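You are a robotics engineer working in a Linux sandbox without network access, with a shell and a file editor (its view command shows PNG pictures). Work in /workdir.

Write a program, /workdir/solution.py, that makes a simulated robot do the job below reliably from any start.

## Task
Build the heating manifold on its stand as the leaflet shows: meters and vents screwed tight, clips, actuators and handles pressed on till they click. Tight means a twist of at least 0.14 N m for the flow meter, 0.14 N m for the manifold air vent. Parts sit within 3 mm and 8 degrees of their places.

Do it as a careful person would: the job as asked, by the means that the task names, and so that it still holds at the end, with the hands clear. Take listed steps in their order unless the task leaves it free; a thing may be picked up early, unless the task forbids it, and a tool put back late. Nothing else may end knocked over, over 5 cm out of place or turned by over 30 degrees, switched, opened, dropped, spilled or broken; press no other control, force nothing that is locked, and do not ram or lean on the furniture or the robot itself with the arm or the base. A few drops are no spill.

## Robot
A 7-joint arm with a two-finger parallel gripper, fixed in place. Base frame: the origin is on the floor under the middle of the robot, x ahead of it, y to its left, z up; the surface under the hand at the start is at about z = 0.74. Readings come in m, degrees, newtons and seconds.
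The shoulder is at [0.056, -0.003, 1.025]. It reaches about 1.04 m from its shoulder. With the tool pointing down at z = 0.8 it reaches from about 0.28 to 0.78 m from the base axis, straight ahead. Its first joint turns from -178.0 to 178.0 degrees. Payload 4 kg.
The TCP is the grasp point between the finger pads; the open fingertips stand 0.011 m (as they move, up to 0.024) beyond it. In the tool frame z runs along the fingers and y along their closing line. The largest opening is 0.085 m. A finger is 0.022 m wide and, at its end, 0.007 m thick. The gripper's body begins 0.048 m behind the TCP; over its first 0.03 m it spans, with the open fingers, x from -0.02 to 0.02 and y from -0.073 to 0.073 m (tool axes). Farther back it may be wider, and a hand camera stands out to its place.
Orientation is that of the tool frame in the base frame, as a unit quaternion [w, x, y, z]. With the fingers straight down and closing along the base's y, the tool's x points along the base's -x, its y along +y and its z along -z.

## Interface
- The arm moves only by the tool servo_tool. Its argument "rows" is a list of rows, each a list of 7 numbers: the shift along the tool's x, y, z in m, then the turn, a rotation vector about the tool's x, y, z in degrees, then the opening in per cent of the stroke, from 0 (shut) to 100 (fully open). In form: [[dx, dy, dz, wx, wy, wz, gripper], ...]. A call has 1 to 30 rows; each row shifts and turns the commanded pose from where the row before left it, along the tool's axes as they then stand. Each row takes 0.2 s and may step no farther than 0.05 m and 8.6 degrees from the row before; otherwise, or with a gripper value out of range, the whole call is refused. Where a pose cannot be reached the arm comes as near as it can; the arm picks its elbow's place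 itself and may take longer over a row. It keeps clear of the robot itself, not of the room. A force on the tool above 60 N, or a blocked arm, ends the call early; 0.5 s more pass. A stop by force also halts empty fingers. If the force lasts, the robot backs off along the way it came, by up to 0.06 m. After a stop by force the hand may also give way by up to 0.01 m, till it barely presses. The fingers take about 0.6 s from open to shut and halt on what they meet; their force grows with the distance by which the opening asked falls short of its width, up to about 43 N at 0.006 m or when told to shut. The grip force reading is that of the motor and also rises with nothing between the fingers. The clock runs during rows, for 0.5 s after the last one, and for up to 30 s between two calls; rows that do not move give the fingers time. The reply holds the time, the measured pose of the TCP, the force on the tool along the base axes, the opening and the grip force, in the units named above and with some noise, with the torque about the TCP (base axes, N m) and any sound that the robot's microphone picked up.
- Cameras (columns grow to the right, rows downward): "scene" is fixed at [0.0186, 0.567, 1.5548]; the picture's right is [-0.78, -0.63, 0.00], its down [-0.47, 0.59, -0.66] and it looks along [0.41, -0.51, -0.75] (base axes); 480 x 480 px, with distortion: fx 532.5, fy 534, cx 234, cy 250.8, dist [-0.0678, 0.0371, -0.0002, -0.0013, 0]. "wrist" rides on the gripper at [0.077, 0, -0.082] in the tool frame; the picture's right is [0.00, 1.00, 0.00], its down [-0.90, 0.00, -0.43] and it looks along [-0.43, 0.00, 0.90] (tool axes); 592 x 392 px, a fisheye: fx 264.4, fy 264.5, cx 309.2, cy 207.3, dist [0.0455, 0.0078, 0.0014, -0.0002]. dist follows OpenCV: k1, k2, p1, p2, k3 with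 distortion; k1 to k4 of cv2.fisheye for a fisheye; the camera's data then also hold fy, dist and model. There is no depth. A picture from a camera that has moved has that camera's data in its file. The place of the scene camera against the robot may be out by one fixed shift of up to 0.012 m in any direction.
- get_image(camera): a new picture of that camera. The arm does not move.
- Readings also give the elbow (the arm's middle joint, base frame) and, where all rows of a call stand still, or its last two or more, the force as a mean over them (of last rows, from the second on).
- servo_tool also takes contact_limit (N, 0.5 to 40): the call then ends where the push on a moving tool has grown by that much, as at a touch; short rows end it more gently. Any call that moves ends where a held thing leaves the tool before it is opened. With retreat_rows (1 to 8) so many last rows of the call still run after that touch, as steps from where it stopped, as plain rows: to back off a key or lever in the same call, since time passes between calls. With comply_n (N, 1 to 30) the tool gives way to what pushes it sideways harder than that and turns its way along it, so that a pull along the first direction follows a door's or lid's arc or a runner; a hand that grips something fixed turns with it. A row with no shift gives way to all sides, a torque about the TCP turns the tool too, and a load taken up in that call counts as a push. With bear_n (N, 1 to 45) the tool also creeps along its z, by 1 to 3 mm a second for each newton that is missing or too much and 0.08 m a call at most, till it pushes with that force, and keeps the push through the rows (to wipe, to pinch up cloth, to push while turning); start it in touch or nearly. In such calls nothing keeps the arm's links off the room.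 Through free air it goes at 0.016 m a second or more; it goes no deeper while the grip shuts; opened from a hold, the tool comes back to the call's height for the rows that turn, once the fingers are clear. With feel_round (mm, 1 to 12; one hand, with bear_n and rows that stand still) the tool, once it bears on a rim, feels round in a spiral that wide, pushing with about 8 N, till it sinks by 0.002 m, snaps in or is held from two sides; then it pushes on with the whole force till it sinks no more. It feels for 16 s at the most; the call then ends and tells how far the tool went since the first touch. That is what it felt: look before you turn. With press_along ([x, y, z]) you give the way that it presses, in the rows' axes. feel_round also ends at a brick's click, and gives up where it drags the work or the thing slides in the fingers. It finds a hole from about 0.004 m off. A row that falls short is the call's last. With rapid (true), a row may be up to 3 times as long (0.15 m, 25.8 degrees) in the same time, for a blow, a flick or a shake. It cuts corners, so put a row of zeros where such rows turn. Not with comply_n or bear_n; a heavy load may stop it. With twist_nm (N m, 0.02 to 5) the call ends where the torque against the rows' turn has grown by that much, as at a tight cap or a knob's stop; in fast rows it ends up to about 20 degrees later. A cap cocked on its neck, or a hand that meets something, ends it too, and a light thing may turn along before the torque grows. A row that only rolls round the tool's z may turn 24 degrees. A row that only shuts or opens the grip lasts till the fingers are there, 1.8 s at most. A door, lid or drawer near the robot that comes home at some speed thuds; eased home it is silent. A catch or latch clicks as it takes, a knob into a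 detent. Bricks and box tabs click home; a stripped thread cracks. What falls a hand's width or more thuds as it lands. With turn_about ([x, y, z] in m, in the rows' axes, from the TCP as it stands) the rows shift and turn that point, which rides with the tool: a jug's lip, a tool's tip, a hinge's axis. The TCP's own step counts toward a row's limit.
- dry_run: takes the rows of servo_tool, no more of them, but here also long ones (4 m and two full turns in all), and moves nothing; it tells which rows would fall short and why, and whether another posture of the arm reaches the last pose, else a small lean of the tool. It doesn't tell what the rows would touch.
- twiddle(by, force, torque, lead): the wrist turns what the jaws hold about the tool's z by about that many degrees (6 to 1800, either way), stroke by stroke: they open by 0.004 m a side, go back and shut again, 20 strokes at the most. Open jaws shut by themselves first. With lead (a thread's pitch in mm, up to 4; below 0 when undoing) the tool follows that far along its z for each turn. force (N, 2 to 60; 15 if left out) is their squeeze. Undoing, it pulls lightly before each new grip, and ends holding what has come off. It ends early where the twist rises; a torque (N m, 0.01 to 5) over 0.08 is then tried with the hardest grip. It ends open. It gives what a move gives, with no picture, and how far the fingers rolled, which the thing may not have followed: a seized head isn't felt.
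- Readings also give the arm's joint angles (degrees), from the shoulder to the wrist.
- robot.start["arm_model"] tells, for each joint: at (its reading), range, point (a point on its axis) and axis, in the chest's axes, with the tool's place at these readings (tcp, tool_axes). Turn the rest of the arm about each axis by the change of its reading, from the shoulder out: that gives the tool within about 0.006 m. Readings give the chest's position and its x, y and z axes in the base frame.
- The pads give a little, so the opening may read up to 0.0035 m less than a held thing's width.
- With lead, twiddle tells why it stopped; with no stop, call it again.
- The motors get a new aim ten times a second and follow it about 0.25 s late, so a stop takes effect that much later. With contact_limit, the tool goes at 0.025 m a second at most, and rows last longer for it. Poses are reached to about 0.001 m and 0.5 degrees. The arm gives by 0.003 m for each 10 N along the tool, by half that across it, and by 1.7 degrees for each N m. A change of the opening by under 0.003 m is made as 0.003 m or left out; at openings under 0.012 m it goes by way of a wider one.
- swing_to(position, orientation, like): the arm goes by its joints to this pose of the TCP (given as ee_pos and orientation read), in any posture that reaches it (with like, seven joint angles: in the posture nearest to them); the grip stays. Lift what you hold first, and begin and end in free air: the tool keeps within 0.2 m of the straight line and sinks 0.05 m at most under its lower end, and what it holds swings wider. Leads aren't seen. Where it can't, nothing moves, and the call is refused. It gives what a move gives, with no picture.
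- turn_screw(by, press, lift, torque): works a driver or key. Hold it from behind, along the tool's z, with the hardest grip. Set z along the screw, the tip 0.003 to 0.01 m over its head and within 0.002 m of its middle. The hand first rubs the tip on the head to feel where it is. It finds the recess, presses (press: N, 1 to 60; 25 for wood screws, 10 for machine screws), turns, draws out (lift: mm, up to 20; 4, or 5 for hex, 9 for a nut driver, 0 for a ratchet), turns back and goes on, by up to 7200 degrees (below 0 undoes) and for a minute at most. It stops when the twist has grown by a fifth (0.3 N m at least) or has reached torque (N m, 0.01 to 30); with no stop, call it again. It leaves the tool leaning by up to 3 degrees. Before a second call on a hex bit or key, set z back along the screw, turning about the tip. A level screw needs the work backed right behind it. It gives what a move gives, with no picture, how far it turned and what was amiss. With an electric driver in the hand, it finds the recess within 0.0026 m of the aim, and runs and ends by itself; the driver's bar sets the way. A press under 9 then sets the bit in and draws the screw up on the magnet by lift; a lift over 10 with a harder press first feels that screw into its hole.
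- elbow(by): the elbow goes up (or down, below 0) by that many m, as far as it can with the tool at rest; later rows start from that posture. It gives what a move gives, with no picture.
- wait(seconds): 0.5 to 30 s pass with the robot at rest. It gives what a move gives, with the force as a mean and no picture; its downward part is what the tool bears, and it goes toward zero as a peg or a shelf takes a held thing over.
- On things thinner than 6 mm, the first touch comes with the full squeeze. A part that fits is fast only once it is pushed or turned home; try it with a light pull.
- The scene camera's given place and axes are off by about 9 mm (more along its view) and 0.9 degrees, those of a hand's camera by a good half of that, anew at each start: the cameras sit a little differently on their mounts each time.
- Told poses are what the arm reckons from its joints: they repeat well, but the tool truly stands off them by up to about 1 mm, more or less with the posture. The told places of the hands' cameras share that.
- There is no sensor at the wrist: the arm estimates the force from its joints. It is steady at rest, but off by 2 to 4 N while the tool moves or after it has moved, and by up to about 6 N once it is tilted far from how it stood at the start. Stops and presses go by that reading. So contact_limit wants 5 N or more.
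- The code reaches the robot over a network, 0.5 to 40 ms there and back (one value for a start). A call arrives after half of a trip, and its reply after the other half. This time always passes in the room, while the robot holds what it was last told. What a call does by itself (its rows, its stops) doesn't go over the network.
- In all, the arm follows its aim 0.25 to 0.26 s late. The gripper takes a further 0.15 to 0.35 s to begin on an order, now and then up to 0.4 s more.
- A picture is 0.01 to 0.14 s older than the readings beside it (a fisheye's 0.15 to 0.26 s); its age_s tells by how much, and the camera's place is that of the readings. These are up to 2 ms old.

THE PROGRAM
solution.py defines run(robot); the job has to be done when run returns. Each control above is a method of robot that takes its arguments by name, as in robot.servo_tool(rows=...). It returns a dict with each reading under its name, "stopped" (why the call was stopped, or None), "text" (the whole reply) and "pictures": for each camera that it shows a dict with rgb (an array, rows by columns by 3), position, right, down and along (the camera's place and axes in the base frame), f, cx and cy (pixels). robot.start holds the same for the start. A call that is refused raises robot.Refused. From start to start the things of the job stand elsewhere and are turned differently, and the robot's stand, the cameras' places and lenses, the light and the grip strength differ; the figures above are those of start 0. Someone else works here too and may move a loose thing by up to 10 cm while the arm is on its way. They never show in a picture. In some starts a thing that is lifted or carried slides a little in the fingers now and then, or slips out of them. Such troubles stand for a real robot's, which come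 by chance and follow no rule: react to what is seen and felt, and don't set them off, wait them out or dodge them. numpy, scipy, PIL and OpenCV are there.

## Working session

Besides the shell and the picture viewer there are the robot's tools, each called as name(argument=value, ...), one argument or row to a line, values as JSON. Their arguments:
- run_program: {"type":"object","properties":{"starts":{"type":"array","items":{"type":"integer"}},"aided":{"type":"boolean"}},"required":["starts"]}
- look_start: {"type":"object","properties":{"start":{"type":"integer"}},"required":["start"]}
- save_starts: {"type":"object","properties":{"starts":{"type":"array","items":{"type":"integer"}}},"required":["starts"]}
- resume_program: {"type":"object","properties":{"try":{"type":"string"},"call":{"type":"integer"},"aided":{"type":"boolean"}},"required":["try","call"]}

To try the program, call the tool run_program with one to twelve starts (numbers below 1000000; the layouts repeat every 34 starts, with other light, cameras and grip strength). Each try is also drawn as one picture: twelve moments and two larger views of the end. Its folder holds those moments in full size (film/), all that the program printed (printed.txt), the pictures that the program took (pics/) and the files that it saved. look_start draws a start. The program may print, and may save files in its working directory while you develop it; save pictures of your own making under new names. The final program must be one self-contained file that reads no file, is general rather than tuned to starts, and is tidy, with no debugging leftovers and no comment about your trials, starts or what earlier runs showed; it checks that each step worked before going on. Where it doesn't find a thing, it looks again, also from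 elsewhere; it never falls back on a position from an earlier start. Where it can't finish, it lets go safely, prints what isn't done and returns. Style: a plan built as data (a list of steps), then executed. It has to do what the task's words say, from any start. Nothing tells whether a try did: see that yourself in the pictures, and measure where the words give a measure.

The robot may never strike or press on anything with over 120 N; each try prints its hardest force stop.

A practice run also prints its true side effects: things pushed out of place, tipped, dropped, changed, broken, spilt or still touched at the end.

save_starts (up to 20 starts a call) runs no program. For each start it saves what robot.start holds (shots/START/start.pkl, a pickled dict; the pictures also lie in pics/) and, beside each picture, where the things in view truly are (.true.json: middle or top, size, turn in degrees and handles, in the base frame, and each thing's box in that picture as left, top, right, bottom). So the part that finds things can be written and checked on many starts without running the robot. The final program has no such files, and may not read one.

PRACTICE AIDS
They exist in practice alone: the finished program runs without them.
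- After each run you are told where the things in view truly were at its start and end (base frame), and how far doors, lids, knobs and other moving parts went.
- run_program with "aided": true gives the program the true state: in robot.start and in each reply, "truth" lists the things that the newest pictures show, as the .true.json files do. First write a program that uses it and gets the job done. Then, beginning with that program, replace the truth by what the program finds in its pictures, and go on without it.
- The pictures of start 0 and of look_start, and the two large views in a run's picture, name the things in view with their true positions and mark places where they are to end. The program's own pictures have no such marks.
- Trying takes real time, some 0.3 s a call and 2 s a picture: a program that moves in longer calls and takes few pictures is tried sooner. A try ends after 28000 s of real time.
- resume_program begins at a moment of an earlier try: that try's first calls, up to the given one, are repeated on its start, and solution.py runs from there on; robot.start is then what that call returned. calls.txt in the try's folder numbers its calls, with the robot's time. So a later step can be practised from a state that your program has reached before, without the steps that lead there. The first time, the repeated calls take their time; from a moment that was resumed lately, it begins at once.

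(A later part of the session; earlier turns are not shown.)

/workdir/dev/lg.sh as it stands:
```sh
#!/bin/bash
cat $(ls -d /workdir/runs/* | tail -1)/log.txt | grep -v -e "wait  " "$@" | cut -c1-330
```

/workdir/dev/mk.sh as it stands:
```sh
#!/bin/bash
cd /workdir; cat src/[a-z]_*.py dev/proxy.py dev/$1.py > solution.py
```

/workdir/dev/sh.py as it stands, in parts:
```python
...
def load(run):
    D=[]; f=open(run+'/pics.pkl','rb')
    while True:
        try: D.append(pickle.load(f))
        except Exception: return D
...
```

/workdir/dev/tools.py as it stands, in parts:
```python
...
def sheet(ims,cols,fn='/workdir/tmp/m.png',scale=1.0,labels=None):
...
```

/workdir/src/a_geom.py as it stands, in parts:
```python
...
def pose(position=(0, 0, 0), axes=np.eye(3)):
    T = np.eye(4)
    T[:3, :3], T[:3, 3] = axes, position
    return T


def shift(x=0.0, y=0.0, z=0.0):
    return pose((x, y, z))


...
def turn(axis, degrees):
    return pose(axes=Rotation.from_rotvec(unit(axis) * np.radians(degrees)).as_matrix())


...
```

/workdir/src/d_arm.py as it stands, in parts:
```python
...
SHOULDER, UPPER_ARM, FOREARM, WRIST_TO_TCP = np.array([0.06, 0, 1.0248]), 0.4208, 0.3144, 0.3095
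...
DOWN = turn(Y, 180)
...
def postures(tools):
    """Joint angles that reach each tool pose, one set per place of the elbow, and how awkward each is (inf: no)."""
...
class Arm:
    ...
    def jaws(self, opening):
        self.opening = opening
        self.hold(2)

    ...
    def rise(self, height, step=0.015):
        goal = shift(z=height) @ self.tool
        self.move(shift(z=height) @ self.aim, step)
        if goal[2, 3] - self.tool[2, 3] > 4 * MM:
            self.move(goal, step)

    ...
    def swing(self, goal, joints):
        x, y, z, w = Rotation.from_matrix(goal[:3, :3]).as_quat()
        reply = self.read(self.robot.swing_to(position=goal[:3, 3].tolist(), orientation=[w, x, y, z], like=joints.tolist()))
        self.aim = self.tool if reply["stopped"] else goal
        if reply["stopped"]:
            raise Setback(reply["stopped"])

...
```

run_program(
  starts=[0],
  aided=true,
)

```text
start 0: the program crashed; ended at 29 s after 15 calls; force stops 0; side effects: none; picture: runs/019_start0/film.png
truly, at the start (base frame, m): flow bar middle [0.426, -0.024, 0.782], turned 178.0 degrees; return bar middle [0.405, -0.152, 0.781], turned -25.0 degrees; red lock ring middle [0.3, 0.334, 0.747], turned 1.0 degrees; red lock ring middle [0.74, 0.237, 0.747], turned 74.0 degrees; red lock ring middle [0.57, 0.089, 0.747], turned -113.0 degrees; saddle clip middle [0.646, 0.037, 0.748], turned -9.0 degrees; saddle clip middle [0.42, 0.423, 0.748], turned 11.0 degrees; saddle clip middle [0.384, -0.561, 0.748], turned -99.0 degrees; saddle clip middle [0.618, -0.229, 0.748], turned -56.0 degrees; flow meter middle [0.633, 0.295, 0.751], turned -34.0 degrees; valve actuator middle [0.582, -0.463, 0.76], turned -92.0 degrees; flow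 meter middle [0.435, 0.19, 0.751], turned 133.0 degrees; valve actuator middle [0.649, -0.052, 0.76], turned 122.0 degrees; flow meter middle [0.551, 0.362, 0.751], turned 102.0 degrees; valve actuator middle [0.317, -0.404, 0.76], turned 136.0 degrees; manifold air vent middle [0.518, 0.16, 0.754], turned 153.0 degrees
truly, at the end (base frame, m): flow bar middle [0.426, -0.024, 0.782], turned 178.0 degrees; return bar middle [0.405, -0.152, 0.781], turned -25.0 degrees; red lock ring middle [0.3, 0.334, 0.747], turned 1.0 degrees; red lock ring middle [0.74, 0.237, 0.747], turned 74.0 degrees; red lock ring middle [0.57, 0.089, 0.747], turned -113.0 degrees; saddle clip middle [0.646, 0.037, 0.748], turned -9.0 degrees; saddle clip middle [0.42, 0.423, 0.748], turned 11.0 degrees; saddle clip middle [0.384, -0.561, 0.748], turned -99.0 degrees; saddle clip middle [0.618, -0.229, 0.748], turned -56.0 degrees; flow meter middle [0.633, 0.295, 0.751], turned -34.0 degrees; valve actuator middle [0.582, -0.463, 0.76], turned -92.0 degrees; flow meter middle [0.435, 0.19, 0.751], turned 133.0 degrees; valve actuator middle [0.649, -0.052, 0.76], turned 122.0 degrees; flow meter middle [0.551, 0.362, 0.751], turned 102.0 degrees; valve actuator middle [0.317, -0.404, 0.76], turned 136.0 degrees; manifold air vent middle [0.518, 0.16, 0.754], turned 153.0 degrees
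Traceback (most recent call last):
  File "solution.py", line 920, in run
    q,cost=postures(T[None]); a.travel(te,T,q[0,cost[0].argmin()]); a.read(robot.wait(seconds=.5)); robot.get_image(camera='wrist')
                              ~~~~~~~~^^^^^^^^^^^^^^^^^^^^^^^^^^^^
  File "solution.py", line 734, in travel
    self.swing(shift(z=down) @ target, q)
    ~~~~~~~~~~^^^^^^^^^^^^^^^^^^^^^^^^^^^
  File "solution.py", line 680, in swing
    reply = self.read(self.robot.swing_to(position=goal[:3, 3].tolist(), orientation=[w, x, y, z], like=joints.tolist()))
                      ~~~~~~~~~~~~~~~~~~~^^^^^^^^^^^^^^^^^^^^^^^^^^^^^^^^^^^^^^^^^^^^^^^^^^^^^^^^^^^^^^^^^^^^^^^^^^^^^^^
  File "solution.py", line 901, in call
    try: r=getattr(s.r,name)(**kw)
           ~~~~~~~~~~~~~~~~~^^^^^^
Refused: it found no way there; nothing moved
```

```bash
cd /workdir && dev/lg.sh; python3 - <<'E'
from dev.lib import *
def lookout(azimuth, reach, lean, height):
    return pose(SHOULDER * [1, 1, 0]) @ turn(Z, azimuth) @ shift(reach, 0, height) @ turn(Y, -lean) @ DOWN
for az in (48,72,60,96,108,0):
  for T in (lookout(az,.4,10,1.02),lookout(az,.6,25,1.04)):
    q,c=postures(T[None]); print(az,q[0,c[0].argmin()],c.min())
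E
cat runs/019_start0/calls.txt | tail -5 | cut -c1-400
```

```text
1 servo hold<jaws<run 1.6 [ 459.6  -15.5 1042.9] F [0.0, 0.0, -0.1] w 0.0 34.4
2 servo move<rise<travel 3.9 [ 458.7  -15.  1203.7] F [1.6, 0.2, -2.2] w 0.0 34.5
3 swing swing<travel<run 20.0 [ 327.6 -297.  1020. ] F [1.4, 0.0, -0.6] w 0.0 35.0
5 PIC 0 run<<module><_run_code
6 swing swing<travel<run 22.8 [ 425.2 -162.8 1019.8] F [0.0, -0.7, -0.6] w 0.0 34.7
8 PIC 1 run<<module><_run_code
9 swing swing<travel<run 25.6 [4.6030e+02 7.0000e-01 1.0205e+03] F [0.8, -1.7, -1.3] w 0.0 34.6
11 PIC 2 run<<module><_run_code
12 swing swing<travel<run 28.4 [ 424.8  163.1 1019.8] F [1.9, -1.0, -1.8] w 0.0 34.5
14 PIC 3 run<<module><_run_code
REFUSED swing_to swing<travel<run it found no way there; nothing moved
48 [ 108.51   22.44   81.88  104.45  -28.31   64.78 -150.55] 1.3963873541948726
48 [  80.64   31.45   54.16   83.13  -36.94   55.63 -152.85] 1.1987356282616046
72 [ 11.49  22.44 -81.88 104.45  28.31  64.78 150.55] 1.3963873541948724
72 [ 104.64   31.45   54.16   83.13  -36.94   55.63 -152.85] 1.1987356282616046
60 [ -0.51  22.44 -81.88 104.45  28.31  64.78 150.55] 1.3963873541948728
60 [  92.64   31.45   54.16   83.13  -36.94   55.63 -152.85] 1.1987356282616046
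96 [ 35.49  22.44 -81.88 104.45  28.31  64.78 150.55] 1.3963873541948728
96 [ 63.36  31.45 -54.16  83.13  36.94  55.63 152.85] 1.1987356282616046
108 [ 47.49  22.44 -81.88 104.45  28.31  64.78 150.55] 1.3963873541948728
108 [ 75.36  31.45 -54.16  83.13  36.94  55.63 152.85] 1.198735628261605
0 [  60.51   22.44   81.88  104.45  -28.31   64.78 -150.55] 1.3963873541948728
0 [  32.64   31.45   54.16   83.13  -36.94   55.63 -152.85] 1.1987356282616044
10 26.6 s wait
11 26.6 s get_image
12 28.4 s swing_to
13 29.4 s wait
14 29.4 s get_image
```

```bash
cd /workdir && sed -i 's/@ turn(Y, -lean) @ DOWN/@ turn(Y, -lean) @ turn(X, 180)/' dev/s1.py && dev/mk.sh s1
```

```text
(no output)
```

run_program(
  starts=[0],
  aided=true,
)

```text
start 0: the program ran to its end; ended at 43 s after 37 calls; force stops 0; side effects: none; picture: runs/020_start0/film.png
truly, at the start (base frame, m): flow bar middle [0.426, -0.024, 0.782], turned 178.0 degrees; return bar middle [0.405, -0.152, 0.781], turned -25.0 degrees; red lock ring middle [0.3, 0.334, 0.747], turned 1.0 degrees; red lock ring middle [0.74, 0.237, 0.747], turned 74.0 degrees; red lock ring middle [0.57, 0.089, 0.747], turned -113.0 degrees; saddle clip middle [0.646, 0.037, 0.748], turned -9.0 degrees; saddle clip middle [0.42, 0.423, 0.748], turned 11.0 degrees; saddle clip middle [0.384, -0.561, 0.748], turned -99.0 degrees; saddle clip middle [0.618, -0.229, 0.748], turned -56.0 degrees; flow meter middle [0.633, 0.295, 0.751], turned -34.0 degrees; valve actuator middle [0.582, -0.463, 0.76], turned -92.0 degrees; flow meter middle [0.435, 0.19, 0.751], turned 133.0 degrees; valve actuator middle [0.649, -0.052, 0.76], turned 122.0 degrees; flow meter middle [0.551, 0.362, 0.751], turned 102.0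 degrees; valve actuator middle [0.317, -0.404, 0.76], turned 136.0 degrees; manifold air vent middle [0.518, 0.16, 0.754], turned 153.0 degrees
truly, at the end (base frame, m): flow bar middle [0.426, -0.024, 0.782], turned 178.0 degrees; return bar middle [0.405, -0.152, 0.781], turned -25.0 degrees; red lock ring middle [0.3, 0.334, 0.747], turned 1.0 degrees; red lock ring middle [0.74, 0.237, 0.747], turned 74.0 degrees; red lock ring middle [0.57, 0.089, 0.747], turned -113.0 degrees; saddle clip middle [0.646, 0.037, 0.748], turned -9.0 degrees; saddle clip middle [0.42, 0.423, 0.748], turned 11.0 degrees; saddle clip middle [0.384, -0.561, 0.748], turned -99.0 degrees; saddle clip middle [0.618, -0.229, 0.748], turned -56.0 degrees; flow meter middle [0.633, 0.295, 0.751], turned -34.0 degrees; valve actuator middle [0.582, -0.463, 0.76], turned -92.0 degrees; flow meter middle [0.435, 0.19, 0.751], turned 133.0 degrees; valve actuator middle [0.649, -0.052, 0.76], turned 122.0 degrees; flow meter middle [0.551, 0.362, 0.751], turned 102.0 degrees; valve actuator middle [0.317, -0.404, 0.76], turned 136.0 degrees; manifold air vent middle [0.518, 0.16, 0.754], turned 153.0 degrees
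```

```bash
cd /workdir && python3 - <<'E'
from dev.lib import *
from dev.sh import load
D=load(sorted(glob.glob('runs/*'))[-1])
sheet([d['pic']['rgb'] for d in D],3,labels=list(range(len(D))),scale=0.85)
E
```

```text
(no output)
```

View /workdir/tmp/m.png

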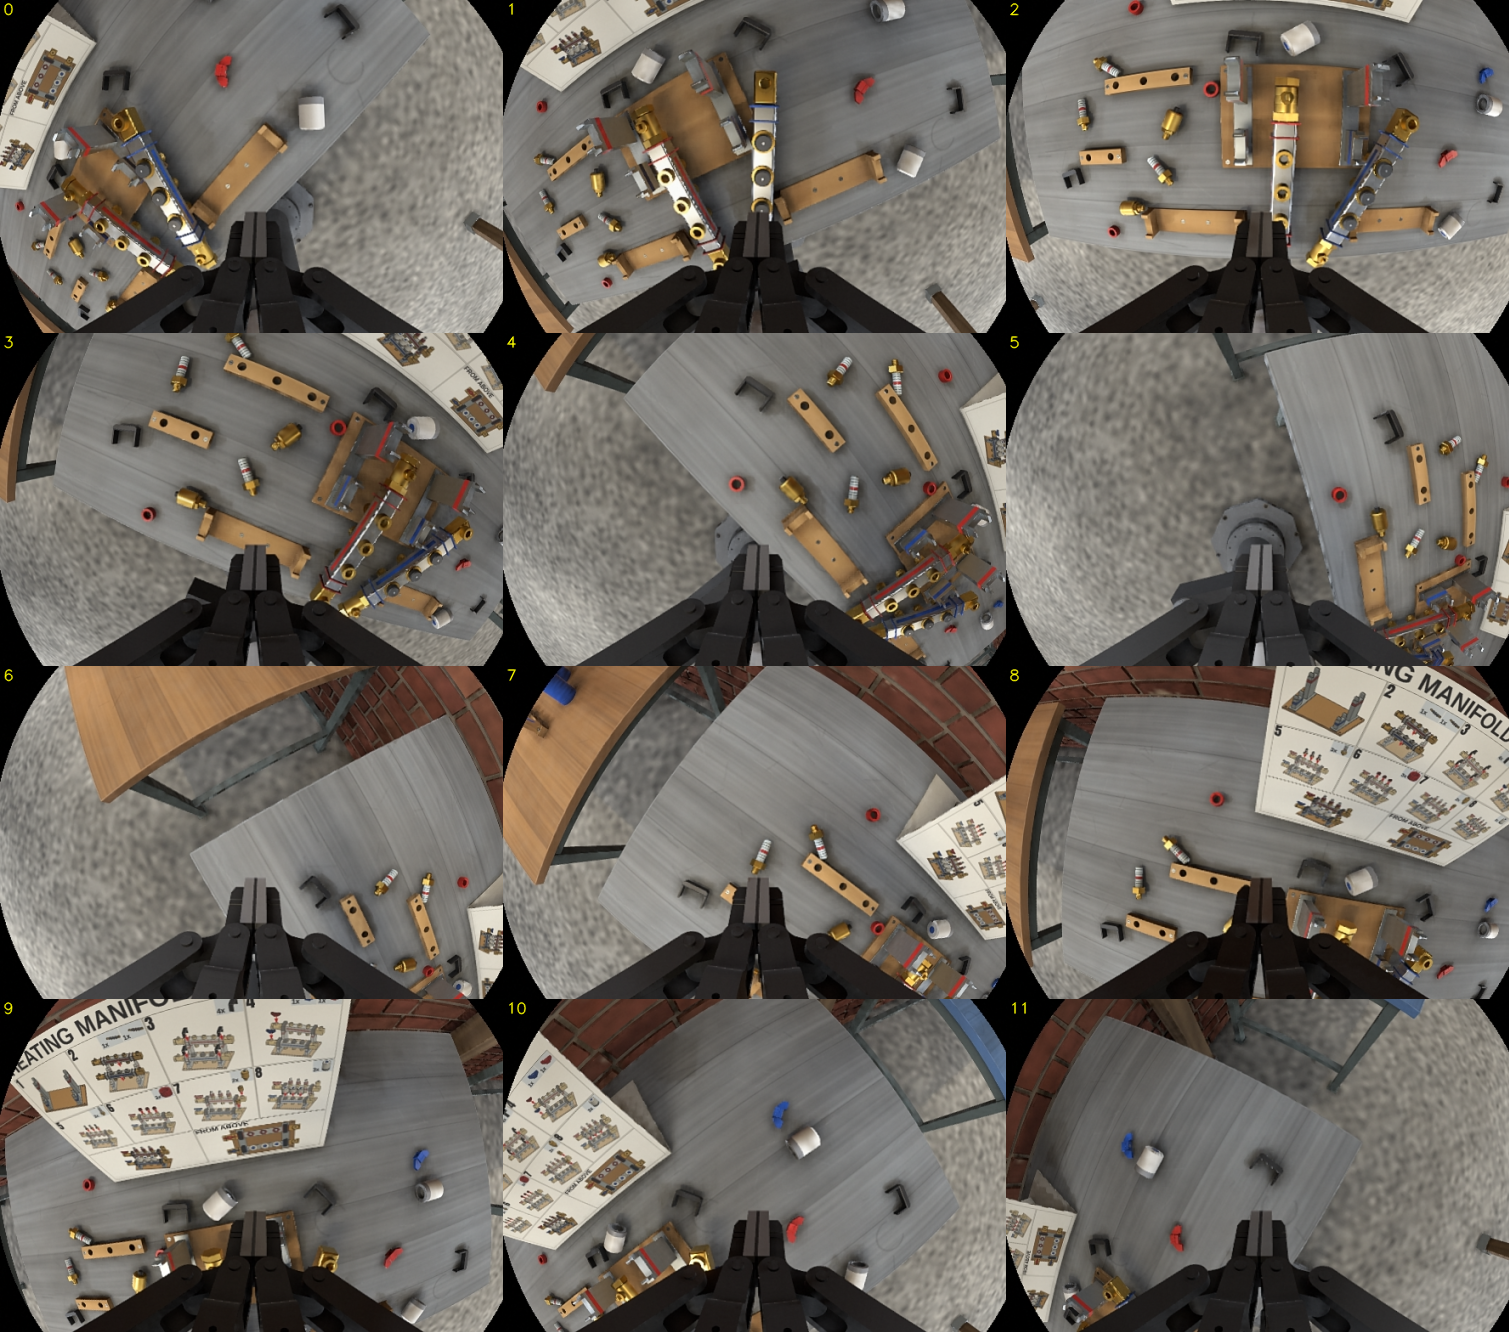

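run_program(
  starts=[5,6,9,15,21,23,26,29,32],
  aided=true,
)

```text
start 5: the program ran to its end; ended at 44 s after 40 calls; force stops 0; side effects: none; picture: runs/021_start5/film.png
truly, at the start (base frame, m): flow bar middle [0.285, 0.392, 0.782], turned -90.0 degrees; return bar middle [0.488, 0.034, 0.776], turned 171.0 degrees; red lock ring middle [0.489, 0.596, 0.747], turned -118.0 degrees; red lock ring middle [0.548, 0.737, 0.747], turned -45.0 degrees; red lock ring middle [0.358, 0.298, 0.747], turned -16.0 degrees; saddle clip middle [0.339, 0.43, 0.748], turned -179.0 degrees; saddle clip middle [0.215, 0.325, 0.748], turned 13.0 degrees; saddle clip middle [0.418, -0.16, 0.748], turned 77.0 degrees; saddle clip middle [0.422, -0.279, 0.748], turned -8.0 degrees; flow meter middle [0.635, 0.441, 0.751], turned 19.0 degrees; valve actuator middle [0.499, -0.269, 0.76], turned 163.0 degrees; flow meter middle [0.508, 0.444, 0.751], turned -166.0 degrees; valve actuator middle [0.735, -0.082, 0.76], turned 180.0 degrees; flow meter middle [0.393, 0.408, 0.751], turned -1.0 degrees; valve actuator middle [0.36, -0.063, 0.76], turned 107.0 degrees; manifold air vent middle [0.691, 0.545, 0.754], turned 63.0 degrees
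truly, at the end (base frame, m): flow bar middle [0.285, 0.392, 0.782], turned -90.0 degrees; return bar middle [0.488, 0.034, 0.776], turned 171.0 degrees; red lock ring middle [0.489, 0.596, 0.747], turned -118.0 degrees; red lock ring middle [0.548, 0.737, 0.747], turned -45.0 degrees; red lock ring middle [0.358, 0.298, 0.747], turned -16.0 degrees; saddle clip middle [0.339, 0.43, 0.748], turned -179.0 degrees; saddle clip middle [0.215, 0.325, 0.748], turned 13.0 degrees; saddle clip middle [0.418, -0.16, 0.748], turned 77.0 degrees; saddle clip middle [0.422, -0.279, 0.748], turned -8.0 degrees; flow meter middle [0.635, 0.441, 0.751], turned 19.0 degrees; valve actuator middle [0.499, -0.269, 0.76], turned 163.0 degrees; flow meter middle [0.508, 0.444, 0.751], turned -166.0 degrees; valve actuator middle [0.735, -0.082, 0.76], turned 180.0 degrees; flow meter middle [0.393, 0.408, 0.751], turned -1.0 degrees; valve actuator middle [0.36, -0.063, 0.76], turned 107.0 degrees; manifold air vent middle [0.691, 0.545, 0.754], turned 63.0 degrees

start 6: the program ran to its end; ended at 42 s after 37 calls; force stops 0; side effects: none; picture: runs/021_start6/film.png
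truly, at the start (base frame, m): flow bar middle [0.335, 0.092, 0.782], turned -90.0 degrees; return bar middle [0.4, -0.236, 0.776], turned -120.0 degrees; red lock ring middle [0.49, 0.04, 0.747], turned 111.0 degrees; red lock ring middle [0.386, 0.364, 0.747], turned -86.0 degrees; red lock ring middle [0.413, 0.064, 0.747], turned -147.0 degrees; saddle clip middle [0.529, 0.284, 0.748], turned 90.0 degrees; saddle clip middle [0.361, 0.307, 0.748], turned 88.0 degrees; saddle clip middle [0.731, -0.368, 0.748], turned 141.0 degrees; saddle clip middle [0.411, -0.017, 0.748], turned 84.0 degrees; flow meter middle [0.717, 0.267, 0.751], turned -45.0 degrees; valve actuator middle [0.564, -0.276, 0.76], turned -134.0 degrees; flow meter middle [0.661, 0.035, 0.751], turned -59.0 degrees; valve actuator middle [0.412, -0.516, 0.76], turned 91.0 degrees; flow meter middle [0.652, 0.275, 0.751], turned -174.0 degrees; valve actuator middle [0.664, -0.246, 0.76], turned -91.0 degrees; manifold air vent middle [0.427, 0.323, 0.754], turned -161.0 degrees
truly, at the end (base frame, m): flow bar middle [0.335, 0.092, 0.782], turned -90.0 degrees; return bar middle [0.4, -0.236, 0.776], turned -120.0 degrees; red lock ring middle [0.386, 0.364, 0.747], turned -86.0 degrees; red lock ring middle [0.413, 0.064, 0.747], turned -147.0 degrees; saddle clip middle [0.529, 0.284, 0.748], turned 90.0 degrees; saddle clip middle [0.361, 0.307, 0.748], turned 88.0 degrees; saddle clip middle [0.731, -0.368, 0.748], turned 141.0 degrees; saddle clip middle [0.411, -0.017, 0.748], turned 84.0 degrees; flow meter middle [0.717, 0.267, 0.751], turned -45.0 degrees; valve actuator middle [0.564, -0.276, 0.76], turned -134.0 degrees; flow meter middle [0.661, 0.035, 0.751], turned -59.0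 degrees; valve actuator middle [0.412, -0.516, 0.76], turned 91.0 degrees; flow meter middle [0.652, 0.275, 0.751], turned -174.0 degrees; valve actuator middle [0.664, -0.246, 0.76], turned -91.0 degrees; red butterfly handle middle [0.649, -0.128, 0.748], turned 85.0 degrees; blue butterfly handle middle [0.601, -0.404, 0.748], turned 82.0 degrees

start 9: the program ran to its end; ended at 42 s after 37 calls; force stops 0; side effects: none; picture: runs/021_start9/film.png
truly, at the start (base frame, m): flow bar middle [0.335, 0.242, 0.782], turned -90.0 degrees; return bar middle [0.425, 0.003, 0.782], turned -162.0 degrees; red lock ring middle [0.281, 0.208, 0.747], turned -82.0 degrees; red lock ring middle [0.665, 0.265, 0.747], turned 167.0 degrees; red lock ring middle [0.267, 0.282, 0.747], turned 133.0 degrees; saddle clip middle [0.407, 0.481, 0.748], turned 8.0 degrees; saddle clip middle [0.411, 0.166, 0.748], turned -95.0 degrees; saddle clip middle [0.629, 0.066, 0.748], turned -179.0 degrees; saddle clip middle [0.604, -0.293, 0.748], turned 137.0 degrees; flow meter middle [0.522, 0.279, 0.751], turned -146.0 degrees; valve actuator middle [0.599, -0.194, 0.76], turned -24.0 degrees; flow meter middle [0.669, 0.152, 0.751], turned 54.0 degrees; valve actuator middle [0.343, -0.304, 0.76], turned -126.0 degrees; flow meter middle [0.68, 0.053, 0.751], turned 12.0 degrees; valve actuator middle [0.448, -0.149, 0.76], turned 84.0 degrees; manifold air vent middle [0.428, 0.245, 0.754], turned -138.0 degrees
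truly, at the end (base frame, m): flow bar middle [0.335, 0.242, 0.782], turned -90.0 degrees; return bar middle [0.425, 0.003, 0.782], turned -162.0 degrees; red lock ring middle [0.281, 0.208, 0.747], turned -82.0 degrees; red lock ring middle [0.665, 0.265, 0.747], turned 167.0 degrees; red lock ring middle [0.267, 0.282, 0.747], turned 133.0 degrees; saddle clip middle [0.407, 0.481, 0.748], turned 8.0 degrees; saddle clip middle [0.411, 0.166, 0.748], turned -95.0 degrees; saddle clip middle [0.629, 0.066, 0.748], turned -179.0 degrees; saddle clip middle [0.604, -0.293, 0.748], turned 137.0 degrees; flow meter middle [0.522, 0.279, 0.751], turned -146.0 degrees; valve actuator middle [0.599, -0.194, 0.76], turned -24.0 degrees; flow meter middle [0.669, 0.152, 0.751], turned 54.0 degrees; valve actuator middle [0.343, -0.304, 0.76], turned -126.0 degrees; flow meter middle [0.68, 0.053, 0.751], turned 12.0 degrees; valve actuator middle [0.448, -0.149, 0.76], turned 84.0 degrees; manifold air vent middle [0.428, 0.245, 0.754], turned -138.0 degrees

start 15: the program crashed; ended at 27 s after 24 calls; force stops 0; side effects: none; picture: runs/021_start15/film.png
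truly, at the start (base frame, m): flow bar middle [0.285, 0.492, 0.782], turned -90.0 degrees; return bar middle [0.529, -0.004, 0.776], turned -8.0 degrees; red lock ring middle [0.649, 0.422, 0.747], turned 75.0 degrees; red lock ring middle [0.603, 0.663, 0.747], turned -103.0 degrees; red lock ring middle [0.342, 0.599, 0.747], turned -59.0 degrees; saddle clip middle [0.644, 0.271, 0.748], turned 79.0 degrees; saddle clip middle [0.241, 0.618, 0.748], turned -2.0 degrees; saddle clip middle [0.466, -0.1, 0.748], turned 47.0 degrees; saddle clip middle [0.54, -0.139, 0.748], turned 164.0 degrees; flow meter middle [0.507, 0.783, 0.751], turned 149.0 degrees; valve actuator middle [0.523, 0.084, 0.76], turned 2.0 degrees; flow meter middle [0.331, 0.706, 0.751], turned 179.0 degrees; valve actuator middle [0.594, 0.35, 0.76], turned 170.0 degrees; flow meter middle [0.576, 0.47, 0.751], turned -159.0 degrees; valve actuator middle [0.444, -0.203, 0.76], turned 81.0 degrees; manifold air vent middle [0.463, 0.528, 0.754], turned 158.0 degrees
truly, at the end (base frame, m): flow bar middle [0.285, 0.492, 0.782], turned -90.0 degrees; return bar middle [0.529, -0.004, 0.776], turned -8.0 degrees; red lock ring middle [0.649, 0.422, 0.747], turned 75.0 degrees; red lock ring middle [0.603, 0.663, 0.747], turned -103.0 degrees; red lock ring middle [0.342, 0.599, 0.747], turned -59.0 degrees; saddle clip middle [0.644, 0.271, 0.748], turned 79.0 degrees; saddle clip middle [0.241, 0.618, 0.748], turned -2.0 degrees; saddle clip middle [0.466, -0.1, 0.748], turned 47.0 degrees; saddle clip middle [0.54, -0.139, 0.748], turned 164.0 degrees; flow meter middle [0.507, 0.783, 0.751], turned 149.0 degrees; valve actuator middle [0.523, 0.084, 0.76], turned 2.0 degrees; flow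 meter middle [0.331, 0.706, 0.751], turned 179.0 degrees; valve actuator middle [0.594, 0.35, 0.76], turned 170.0 degrees; flow meter middle [0.576, 0.47, 0.751], turned -159.0 degrees; valve actuator middle [0.444, -0.203, 0.76], turned 81.0 degrees; manifold air vent middle [0.463, 0.528, 0.754], turned 158.0 degrees
Traceback (most recent call last):
  File "solution.py", line 920, in run
    q,cost=postures(T[None]); a.travel(te,T,q[0,cost[0].argmin()]); a.read(robot.wait(seconds=.5)); robot.get_image(camera='wrist')
                              ~~~~~~~~^^^^^^^^^^^^^^^^^^^^^^^^^^^^
  File "solution.py", line 734, in travel
    self.swing(shift(z=down) @ target, q)
    ~~~~~~~~~~^^^^^^^^^^^^^^^^^^^^^^^^^^^
  File "solution.py", line 680, in swing
    reply = self.read(self.robot.swing_to(position=goal[:3, 3].tolist(), orientation=[w, x, y, z], like=joints.tolist()))
                      ~~~~~~~~~~~~~~~~~~~^^^^^^^^^^^^^^^^^^^^^^^^^^^^^^^^^^^^^^^^^^^^^^^^^^^^^^^^^^^^^^^^^^^^^^^^^^^^^^^
  File "solution.py", line 901, in call
    try: r=getattr(s.r,name)(**kw)
           ~~~~~~~~~~~~~~~~~^^^^^^
Refused: it found no way there; nothing moved

start 21: the program crashed; ended at 28 s after 23 calls; force stops 0; side effects: none; picture: runs/021_start21/film.png
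truly, at the start (base frame, m): flow bar middle [0.208, 0.408, 0.782], turned -45.0 degrees; return bar middle [0.476, 0.139, 0.782], turned -45.0 degrees; red lock ring middle [0.318, 0.586, 0.747], turned 26.0 degrees; red lock ring middle [0.245, 0.64, 0.747], turned -15.0 degrees; red lock ring middle [0.338, 0.405, 0.747], turned -92.0 degrees; saddle clip middle [0.167, 0.545, 0.748], turned -76.0 degrees; saddle clip middle [0.625, 0.459, 0.748], turned 19.0 degrees; saddle clip middle [0.401, 0.121, 0.748], turned -115.0 degrees; saddle clip middle [0.64, 0.342, 0.748], turned 44.0 degrees; flow meter middle [0.273, 0.774, 0.751], turned -79.0 degrees; valve actuator middle [0.348, 0.192, 0.76], turned -45.0 degrees; flow meter middle [0.46, 0.624, 0.751], turned 142.0 degrees; valve actuator middle [0.683, 0.099, 0.76], turned -61.0 degrees; flow meter middle [0.242, 0.278, 0.751], turned 95.0 degrees; valve actuator middle [0.809, 0.189, 0.76], turned -16.0 degrees; manifold air vent middle [0.061, 0.559, 0.754], turned 150.0 degrees
truly, at the end (base frame, m): flow bar middle [0.208, 0.408, 0.782], turned -45.0 degrees; return bar middle [0.476, 0.139, 0.782], turned -45.0 degrees; red lock ring middle [0.318, 0.586, 0.747], turned 26.0 degrees; red lock ring middle [0.245, 0.64, 0.747], turned -15.0 degrees; red lock ring middle [0.338, 0.405, 0.747], turned -92.0 degrees; saddle clip middle [0.167, 0.545, 0.748], turned -76.0 degrees; saddle clip middle [0.625, 0.459, 0.748], turned 19.0 degrees; saddle clip middle [0.401, 0.121, 0.748], turned -115.0 degrees; saddle clip middle [0.64, 0.342, 0.748], turned 44.0 degrees; flow meter middle [0.273, 0.774, 0.751], turned -79.0 degrees; valve actuator middle [0.348, 0.192, 0.76], turned -45.0 degrees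; flow meter middle [0.46, 0.624, 0.751], turned 142.0 degrees; valve actuator middle [0.683, 0.099, 0.76], turned -61.0 degrees; flow meter middle [0.242, 0.278, 0.751], turned 95.0 degrees; valve actuator middle [0.809, 0.189, 0.76], turned -16.0 degrees; manifold air vent middle [0.061, 0.559, 0.754], turned 150.0 degrees
Traceback (most recent call last):
  File "solution.py", line 920, in run
    q,cost=postures(T[None]); a.travel(te,T,q[0,cost[0].argmin()]); a.read(robot.wait(seconds=.5)); robot.get_image(camera='wrist')
                              ~~~~~~~~^^^^^^^^^^^^^^^^^^^^^^^^^^^^
  File "solution.py", line 734, in travel
    self.swing(shift(z=down) @ target, q)
    ~~~~~~~~~~^^^^^^^^^^^^^^^^^^^^^^^^^^^
  File "solution.py", line 680, in swing
    reply = self.read(self.robot.swing_to(position=goal[:3, 3].tolist(), orientation=[w, x, y, z], like=joints.tolist()))
                      ~~~~~~~~~~~~~~~~~~~^^^^^^^^^^^^^^^^^^^^^^^^^^^^^^^^^^^^^^^^^^^^^^^^^^^^^^^^^^^^^^^^^^^^^^^^^^^^^^^
  File "solution.py", line 901, in call
    try: r=getattr(s.r,name)(**kw)
           ~~~~~~~~~~~~~~~~~^^^^^^
Refused: it found no way there; nothing moved

start 23: the program ran to its end; ended at 43 s after 37 calls; force stops 0; side effects: none; picture: runs/021_start23/film.png
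truly, at the start (base frame, m): flow bar middle [0.335, 0.192, 0.782], turned -90.0 degrees; return bar middle [0.335, -0.188, 0.782], turned -90.0 degrees; red lock ring middle [0.401, 0.387, 0.747], turned -166.0 degrees; red lock ring middle [0.418, 0.201, 0.747], turned -59.0 degrees; red lock ring middle [0.694, 0.163, 0.747], turned 36.0 degrees; saddle clip middle [0.283, 0.133, 0.748], turned 17.0 degrees; saddle clip middle [0.522, 0.449, 0.748], turned 117.0 degrees; saddle clip middle [0.59, -0.423, 0.748], turned -23.0 degrees; saddle clip middle [0.474, -0.16, 0.748], turned 96.0 degrees; flow meter middle [0.506, 0.165, 0.751], turned 78.0 degrees; valve actuator middle [0.412, -0.089, 0.76], turned -77.0 degrees; flow meter middle [0.341, 0.423, 0.751], turned 160.0 degrees; valve actuator middle [0.331, -0.454, 0.76], turned -160.0 degrees; flow meter middle [0.464, 0.345, 0.776], turned -57.0 degrees; valve actuator middle [0.664, -0.132, 0.76], turned -169.0 degrees; manifold air vent middle [0.512, 0.367, 0.754], turned 105.0 degrees
truly, at the end (base frame, m): flow bar middle [0.335, 0.192, 0.782], turned -90.0 degrees; return bar middle [0.335, -0.188, 0.782], turned -90.0 degrees; red lock ring middle [0.401, 0.387, 0.747], turned -166.0 degrees; red lock ring middle [0.418, 0.201, 0.747], turned -59.0 degrees; red lock ring middle [0.694, 0.163, 0.747], turned 36.0 degrees; saddle clip middle [0.283, 0.133, 0.748], turned 17.0 degrees; saddle clip middle [0.522, 0.449, 0.748], turned 117.0 degrees; saddle clip middle [0.59, -0.423, 0.748], turned -23.0 degrees; saddle clip middle [0.474, -0.16, 0.748], turned 96.0 degrees; flow meter middle [0.506, 0.165, 0.751], turned 78.0 degrees; valve actuator middle [0.412, -0.089, 0.76], turned -77.0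 degrees; flow meter middle [0.341, 0.423, 0.751], turned 160.0 degrees; valve actuator middle [0.331, -0.454, 0.76], turned -160.0 degrees; flow meter middle [0.464, 0.345, 0.776], turned -57.0 degrees; valve actuator middle [0.664, -0.132, 0.76], turned -169.0 degrees; manifold air vent middle [0.512, 0.367, 0.754], turned 105.0 degrees

start 26: the program ran to its end; ended at 43 s after 37 calls; force stops 0; side effects: none; picture: runs/021_start26/film.png
truly, at the start (base frame, m): flow bar middle [0.285, 0.092, 0.782], turned -90.0 degrees; return bar middle [0.285, -0.288, 0.782], turned -90.0 degrees; red lock ring middle [0.578, -0.033, 0.747], turned 116.0 degrees; red lock ring middle [0.372, 0.353, 0.747], turned 12.0 degrees; red lock ring middle [0.702, 0.145, 0.747], turned 4.0 degrees; saddle clip middle [0.502, 0.187, 0.748], turned -167.0 degrees; saddle clip middle [0.224, 0.134, 0.748], turned 41.0 degrees; saddle clip middle [0.515, -0.451, 0.748], turned 32.0 degrees; saddle clip middle [0.66, -0.537, 0.748], turned 76.0 degrees; flow meter middle [0.372, 0.097, 0.751], turned -68.0 degrees; valve actuator middle [0.515, -0.256, 0.76], turned -180.0 degrees; flow meter middle [0.482, 0.314, 0.751], turned -150.0 degrees; valve actuator middle [0.319, -0.526, 0.76], turned -163.0 degrees; flow meter middle [0.537, 0.035, 0.754], turned 43.0 degrees; valve actuator middle [0.392, -0.42, 0.76], turned -46.0 degrees; manifold air vent middle [0.504, 0.099, 0.754], turned 135.0 degrees
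truly, at the end (base frame, m): flow bar middle [0.285, 0.092, 0.782], turned -90.0 degrees; return bar middle [0.285, -0.288, 0.782], turned -90.0 degrees; red lock ring middle [0.578, -0.033, 0.747], turned 116.0 degrees; red lock ring middle [0.372, 0.353, 0.747], turned 12.0 degrees; red lock ring middle [0.702, 0.145, 0.747], turned 4.0 degrees; saddle clip middle [0.502, 0.187, 0.748], turned -167.0 degrees; saddle clip middle [0.224, 0.134, 0.748], turned 41.0 degrees; saddle clip middle [0.515, -0.451, 0.748], turned 32.0 degrees; saddle clip middle [0.66, -0.537, 0.748], turned 76.0 degrees; flow meter middle [0.372, 0.097, 0.751], turned -68.0 degrees; valve actuator middle [0.515, -0.256, 0.76], turned -180.0 degrees; flow meter middle [0.482, 0.314, 0.751], turned -150.0 degrees; valve actuator middle [0.319, -0.526, 0.76], turned -163.0 degrees; flow meter middle [0.537, 0.035, 0.754], turned 43.0 degrees; valve actuator middle [0.392, -0.42, 0.76], turned -46.0 degrees; manifold air vent middle [0.504, 0.099, 0.754], turned 135.0 degrees

start 29: the program crashed; ended at 27 s after 24 calls; force stops 0; side effects: none; picture: runs/021_start29/film.png
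truly, at the start (base frame, m): flow bar middle [0.137, 0.408, 0.782], turned -45.0 degrees; return bar middle [0.406, 0.139, 0.782], turned -45.0 degrees; red lock ring middle [0.24, 0.405, 0.747], turned 65.0 degrees; red lock ring middle [0.171, 0.594, 0.747], turned 19.0 degrees; red lock ring middle [0.305, 0.5, 0.747], turned -124.0 degrees; saddle clip middle [0.394, 0.582, 0.748], turned -127.0 degrees; saddle clip middle [0.455, 0.492, 0.758], turned 42.0 degrees; saddle clip middle [0.707, 0.278, 0.748], turned -172.0 degrees; saddle clip middle [0.67, 0.357, 0.748], turned -140.0 degrees; flow meter middle [0.187, 0.51, 0.751], turned 162.0 degrees; valve actuator middle [0.485, 0.272, 0.76], turned 26.0 degrees; flow meter middle [-0.07, 0.587, 0.751], turned 103.0 degrees; valve actuator middle [0.548, 0.199, 0.76], turned -9.0 degrees; flow meter middle [-0.013, 0.544, 0.751], turned 25.0 degrees; valve actuator middle [0.576, 0.286, 0.76], turned -34.0 degrees; manifold air vent middle [0.027, 0.674, 0.754], turned 9.0 degrees
truly, at the end (base frame, m): flow bar middle [0.137, 0.408, 0.782], turned -45.0 degrees; return bar middle [0.406, 0.139, 0.782], turned -45.0 degrees; red lock ring middle [0.24, 0.405, 0.747], turned 65.0 degrees; red lock ring middle [0.171, 0.594, 0.747], turned 19.0 degrees; red lock ring middle [0.305, 0.5, 0.747], turned -124.0 degrees; saddle clip middle [0.394, 0.582, 0.748], turned -127.0 degrees; saddle clip middle [0.455, 0.492, 0.758], turned 42.0 degrees; saddle clip middle [0.707, 0.278, 0.748], turned -172.0 degrees; saddle clip middle [0.67, 0.357, 0.748], turned -140.0 degrees; flow meter middle [0.187, 0.51, 0.751], turned 162.0 degrees; valve actuator middle [0.485, 0.272, 0.76], turned 26.0 degrees; flow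 meter middle [-0.07, 0.587, 0.751], turned 103.0 degrees; valve actuator middle [0.548, 0.199, 0.76], turned -9.0 degrees; flow meter middle [-0.013, 0.544, 0.751], turned 25.0 degrees; valve actuator middle [0.576, 0.286, 0.76], turned -34.0 degrees; manifold air vent middle [0.027, 0.674, 0.754], turned 9.0 degrees
Traceback (most recent call last):
  File "solution.py", line 920, in run
    q,cost=postures(T[None]); a.travel(te,T,q[0,cost[0].argmin()]); a.read(robot.wait(seconds=.5)); robot.get_image(camera='wrist')
                              ~~~~~~~~^^^^^^^^^^^^^^^^^^^^^^^^^^^^
  File "solution.py", line 734, in travel
    self.swing(shift(z=down) @ target, q)
    ~~~~~~~~~~^^^^^^^^^^^^^^^^^^^^^^^^^^^
  File "solution.py", line 680, in swing
    reply = self.read(self.robot.swing_to(position=goal[:3, 3].tolist(), orientation=[w, x, y, z], like=joints.tolist()))
                      ~~~~~~~~~~~~~~~~~~~^^^^^^^^^^^^^^^^^^^^^^^^^^^^^^^^^^^^^^^^^^^^^^^^^^^^^^^^^^^^^^^^^^^^^^^^^^^^^^^
  File "solution.py", line 901, in call
    try: r=getattr(s.r,name)(**kw)
           ~~~~~~~~~~~~~~~~~^^^^^^
Refused: it found no way there; nothing moved

start 32: the program ran to its end; ended at 41 s after 37 calls; force stops 0; side effects: none; picture: runs/021_start32/film.png
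truly, at the start (base frame, m): flow bar middle [0.335, 0.142, 0.782], turned -90.0 degrees; return bar middle [0.335, -0.238, 0.782], turned -90.0 degrees; red lock ring middle [0.393, -0.073, 0.747], turned 112.0 degrees; red lock ring middle [0.509, 0.409, 0.747], turned 43.0 degrees; red lock ring middle [0.543, 0.354, 0.747], turned 178.0 degrees; saddle clip middle [0.662, -0.071, 0.748], turned -9.0 degrees; saddle clip middle [0.415, 0.125, 0.748], turned 122.0 degrees; saddle clip middle [0.507, -0.231, 0.748], turned -114.0 degrees; saddle clip middle [0.615, -0.17, 0.748], turned -36.0 degrees; flow meter middle [0.475, 0.167, 0.751], turned 1.0 degrees; valve actuator middle [0.429, -0.415, 0.76], turned 145.0 degrees; flow meter middle [0.638, 0.358, 0.751], turned 121.0 degrees; valve actuator middle [0.544, -0.373, 0.76], turned 102.0 degrees; flow meter middle [0.257, 0.131, 0.749], turned -56.0 degrees; valve actuator middle [0.3, -0.473, 0.76], turned 175.0 degrees; manifold air vent middle [0.415, 0.332, 0.755], turned 153.0 degrees
truly, at the end (base frame, m): flow bar middle [0.335, 0.142, 0.782], turned -90.0 degrees; return bar middle [0.335, -0.238, 0.782], turned -90.0 degrees; red lock ring middle [0.393, -0.073, 0.747], turned 112.0 degrees; red lock ring middle [0.509, 0.409, 0.747], turned 43.0 degrees; red lock ring middle [0.543, 0.354, 0.747], turned 178.0 degrees; saddle clip middle [0.662, -0.071, 0.748], turned -9.0 degrees; saddle clip middle [0.415, 0.125, 0.748], turned 122.0 degrees; saddle clip middle [0.507, -0.231, 0.748], turned -114.0 degrees; saddle clip middle [0.615, -0.17, 0.748], turned -36.0 degrees; flow meter middle [0.475, 0.167, 0.751], turned 1.0 degrees; valve actuator middle [0.429, -0.415, 0.76], turned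 145.0 degrees; flow meter middle [0.638, 0.358, 0.751], turned 121.0 degrees; valve actuator middle [0.544, -0.373, 0.76], turned 102.0 degrees; flow meter middle [0.257, 0.131, 0.749], turned -56.0 degrees; valve actuator middle [0.3, -0.473, 0.76], turned 175.0 degrees; manifold air vent middle [0.415, 0.332, 0.755], turned 153.0 degrees
```

```bash
cd /workdir && for s in 15 21 29; do tail -4 runs/021_start$s/log.txt | cut -c1-200; done; grep -h swing runs/021_start5/log.txt | cut -c1-100 | sed -n 6,9p; python3 - <<'E'
from dev.lib import *
ims=[]
for s in (4,15,29,30,6,33):
    d=pickle.load(open(f'shots/{s}/start.pkl','rb')); print(s,np.array(d['pictures']['scene']['position']))
d=pickle.load(open(f'shots/3/start.pkl','rb')); print(d.keys()); print(d['arm_model'])
E
```

```text
20 PIC 5 run<<module><_run_code
21 swing swing<travel<run 26.0 [  18.2  397.9 1019.8] F [0.0, -0.6, -0.3] w 0.0 34.3
23 PIC 6 run<<module><_run_code
REFUSED swing_to swing<travel<run it found no way there; nothing moved
19 PIC 5 run<<module><_run_code
20 swing swing<travel<run 26.4 [  17.5  397.6 1019.8] F [2.9, 1.4, 1.5] w 0.0 33.5
22 PIC 6 run<<module><_run_code
REFUSED swing_to swing<travel<run it found no way there; nothing moved
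20 PIC 5 run<<module><_run_code
21 swing swing<travel<run 25.6 [  17.4  397.7 1019.7] F [1.9, 1.0, 1.1] w 0.0 36.6
23 PIC 6 run<<module><_run_code
REFUSED swing_to swing<travel<run it found no way there; nothing moved
17 swing swing<travel<run 23.7 [ 182.8  380.3 1020.1] F [0.7, -0.7, -0.4] w 0.0 35.8
20 swing swing<travel<run 26.4 [  17.9  397.6 1019.6] F [1.8, -1.5, 0.2] w 0.0 36.0
23 swing swing<travel<run 29.2 [ 123.3  597.1 1039.8] F [-1.1, -1.9, 0.6] w 0.0 35.8
26 swing swing<travel<run 32.1 [ 360.2  519.4 1040.3] F [-0.6, -0.8, 0.5] w 0.0 35.9
4 [-0.81  0.66  1.68]
15 [0.15 0.88 1.78]
29 [ 0.53 -0.72  1.74]
30 [0.52 0.28 1.76]
6 [-0.11 -1.04  2.23]
33 [-0.71  0.47  1.67]
dict_keys(['stopped', 'text', 'time_s', 'ee_pos', 'orientation', 'contact_force', 'moment', 'gripper_width', 'gripper_force', 'joint angles', 'elbow', 'chest position', 'chest axes', 'pictures', 'arm_model'])
{'at': [-17.55, 13.79, 28.64, 77.2, -6.52, 90.73, -134.42], 'range': [[-175.0, 175.0], [-126.0, 126.0], [-175.0, 175.0], [2.0, 145.0], [-175.0, 175.0], [-117.0, 117.0], [-175.0, 175.0]], 'point': [[0.06, 0.0, -0.1284], [0.0584, -0.0051, 0.0], [0.1043, -0.0263, 0.2043], [0.1566, -0.037, 0.4079], [0.3074, -0.181, 0.4095], [0.3819, -0.2564, 0.4107], [0.3817, -0.2562, 0.2432]], 'axis': [[0.0, 0.0, 1.0], [0.3016, 0.9534, 0.0], [-0.2273, 0.0719, -0.9712], [0.7085, 0.6964, -0.1143], [-0.7018, 0.7123, -0.0111], [0.7123, 0.7019, -0.0008], [0.0016, -0.0005, 1.0]], 'slides': [False, False, False, False, False, False, False], 'tcp': [0.3815, -0.2561, 0.1012], 'tool_axes': [[-1.0, -0.0028, 0.0016], [-0.0028, 1.0, 0.0005], [-0.0016, 0.0005, -1.0]]}
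```

```bash
cd /workdir && cat > dev/s2.py <<'E'
def lookout(azimuth, reach, lean, height):
    return pose(SHOULDER * [1, 1, 0]) @ turn(Z, azimuth) @ shift(reach, 0, height) @ turn(Y, -lean) @ turn(X, 180)
def run(robot):
    a=Arm(robot); a.jaws(0); a.rise(.05); f=open('log.txt','w')
    def go(T,q):
        try: a.swing(T,q); return 'ok '+str(np.round(a.joints))
        except robot.Refused as e: return 'NO '+str(e)
    for sg in (1,-1):
      T=lookout(60*sg,.5,10,1.1); q,c=postures(T[None]); print(go(T,q[0,c[0].argmin()]),file=f)
      for r,lean,h in ((.6,25,1.04),(.62,0,.92),(.4,10,1.02)):
        for az in (92,98,104,112,122):
          T=lookout(az*sg,r,lean,h); q,c=postures(T[None]); s=''
          for k in (12,4,20):
            T0=lookout(80*sg,r,lean,h); q0,c0=postures(T0[None]); go(T0,q0[0,k])
            s+=' | q1=%d q2=%d '%(q[0,k,0],q[0,k,1])+go(T,q[0,k])[:18]
          print(sg*az,r,s,file=f)
E
dev/mk.sh s2
```

```text
(no output)
```

run_program(
  starts=[29],
)

```text
start 29: the program ran to its end; ended at 440 s after 184 calls; force stops 0; side effects: none; picture: runs/022_start29/film.png
truly, at the start (base frame, m): flow bar middle [0.137, 0.408, 0.782], turned -45.0 degrees; return bar middle [0.406, 0.139, 0.782], turned -45.0 degrees; red lock ring middle [0.24, 0.405, 0.747], turned 65.0 degrees; red lock ring middle [0.171, 0.594, 0.747], turned 19.0 degrees; red lock ring middle [0.305, 0.5, 0.747], turned -124.0 degrees; saddle clip middle [0.394, 0.582, 0.748], turned -127.0 degrees; saddle clip middle [0.455, 0.492, 0.758], turned 42.0 degrees; saddle clip middle [0.707, 0.278, 0.748], turned -172.0 degrees; saddle clip middle [0.67, 0.357, 0.748], turned -140.0 degrees; flow meter middle [0.187, 0.51, 0.751],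 turned 162.0 degrees; valve actuator middle [0.485, 0.272, 0.76], turned 26.0 degrees; flow meter middle [-0.07, 0.587, 0.751], turned 103.0 degrees; valve actuator middle [0.548, 0.199, 0.76], turned -9.0 degrees; flow meter middle [-0.013, 0.544, 0.751], turned 25.0 degrees; valve actuator middle [0.576, 0.286, 0.76], turned -34.0 degrees; manifold air vent middle [0.027, 0.674, 0.754], turned 9.0 degrees
truly, at the end (base frame, m): flow bar middle [0.137, 0.408, 0.782], turned -45.0 degrees; return bar middle [0.406, 0.139, 0.782], turned -45.0 degrees; red lock ring middle [0.24, 0.405, 0.747], turned 65.0 degrees; red lock ring middle [0.171, 0.594, 0.747], turned 19.0 degrees; red lock ring middle [0.305, 0.5, 0.747], turned -124.0 degrees; saddle clip middle [0.394, 0.582, 0.748], turned -127.0 degrees; saddle clip middle [0.455, 0.492, 0.758], turned 42.0 degrees; saddle clip middle [0.707, 0.278, 0.748], turned -172.0 degrees; saddle clip middle [0.67, 0.357, 0.748], turned -140.0 degrees; flow meter middle [0.187, 0.51, 0.751], turned 162.0 degrees; valve actuator middle [0.485, 0.272, 0.76], turned 26.0 degrees; flow meter middle [-0.07, 0.587, 0.751], turned 103.0 degrees; valve actuator middle [0.548, 0.199, 0.76], turned -9.0 degrees; flow meter middle [-0.013, 0.544, 0.751], turned 25.0 degrees; valve actuator middle [0.576, 0.286, 0.76], turned -34.0 degrees; manifold air vent middle [0.027, 0.674, 0.754], turned 9.0 degrees
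```

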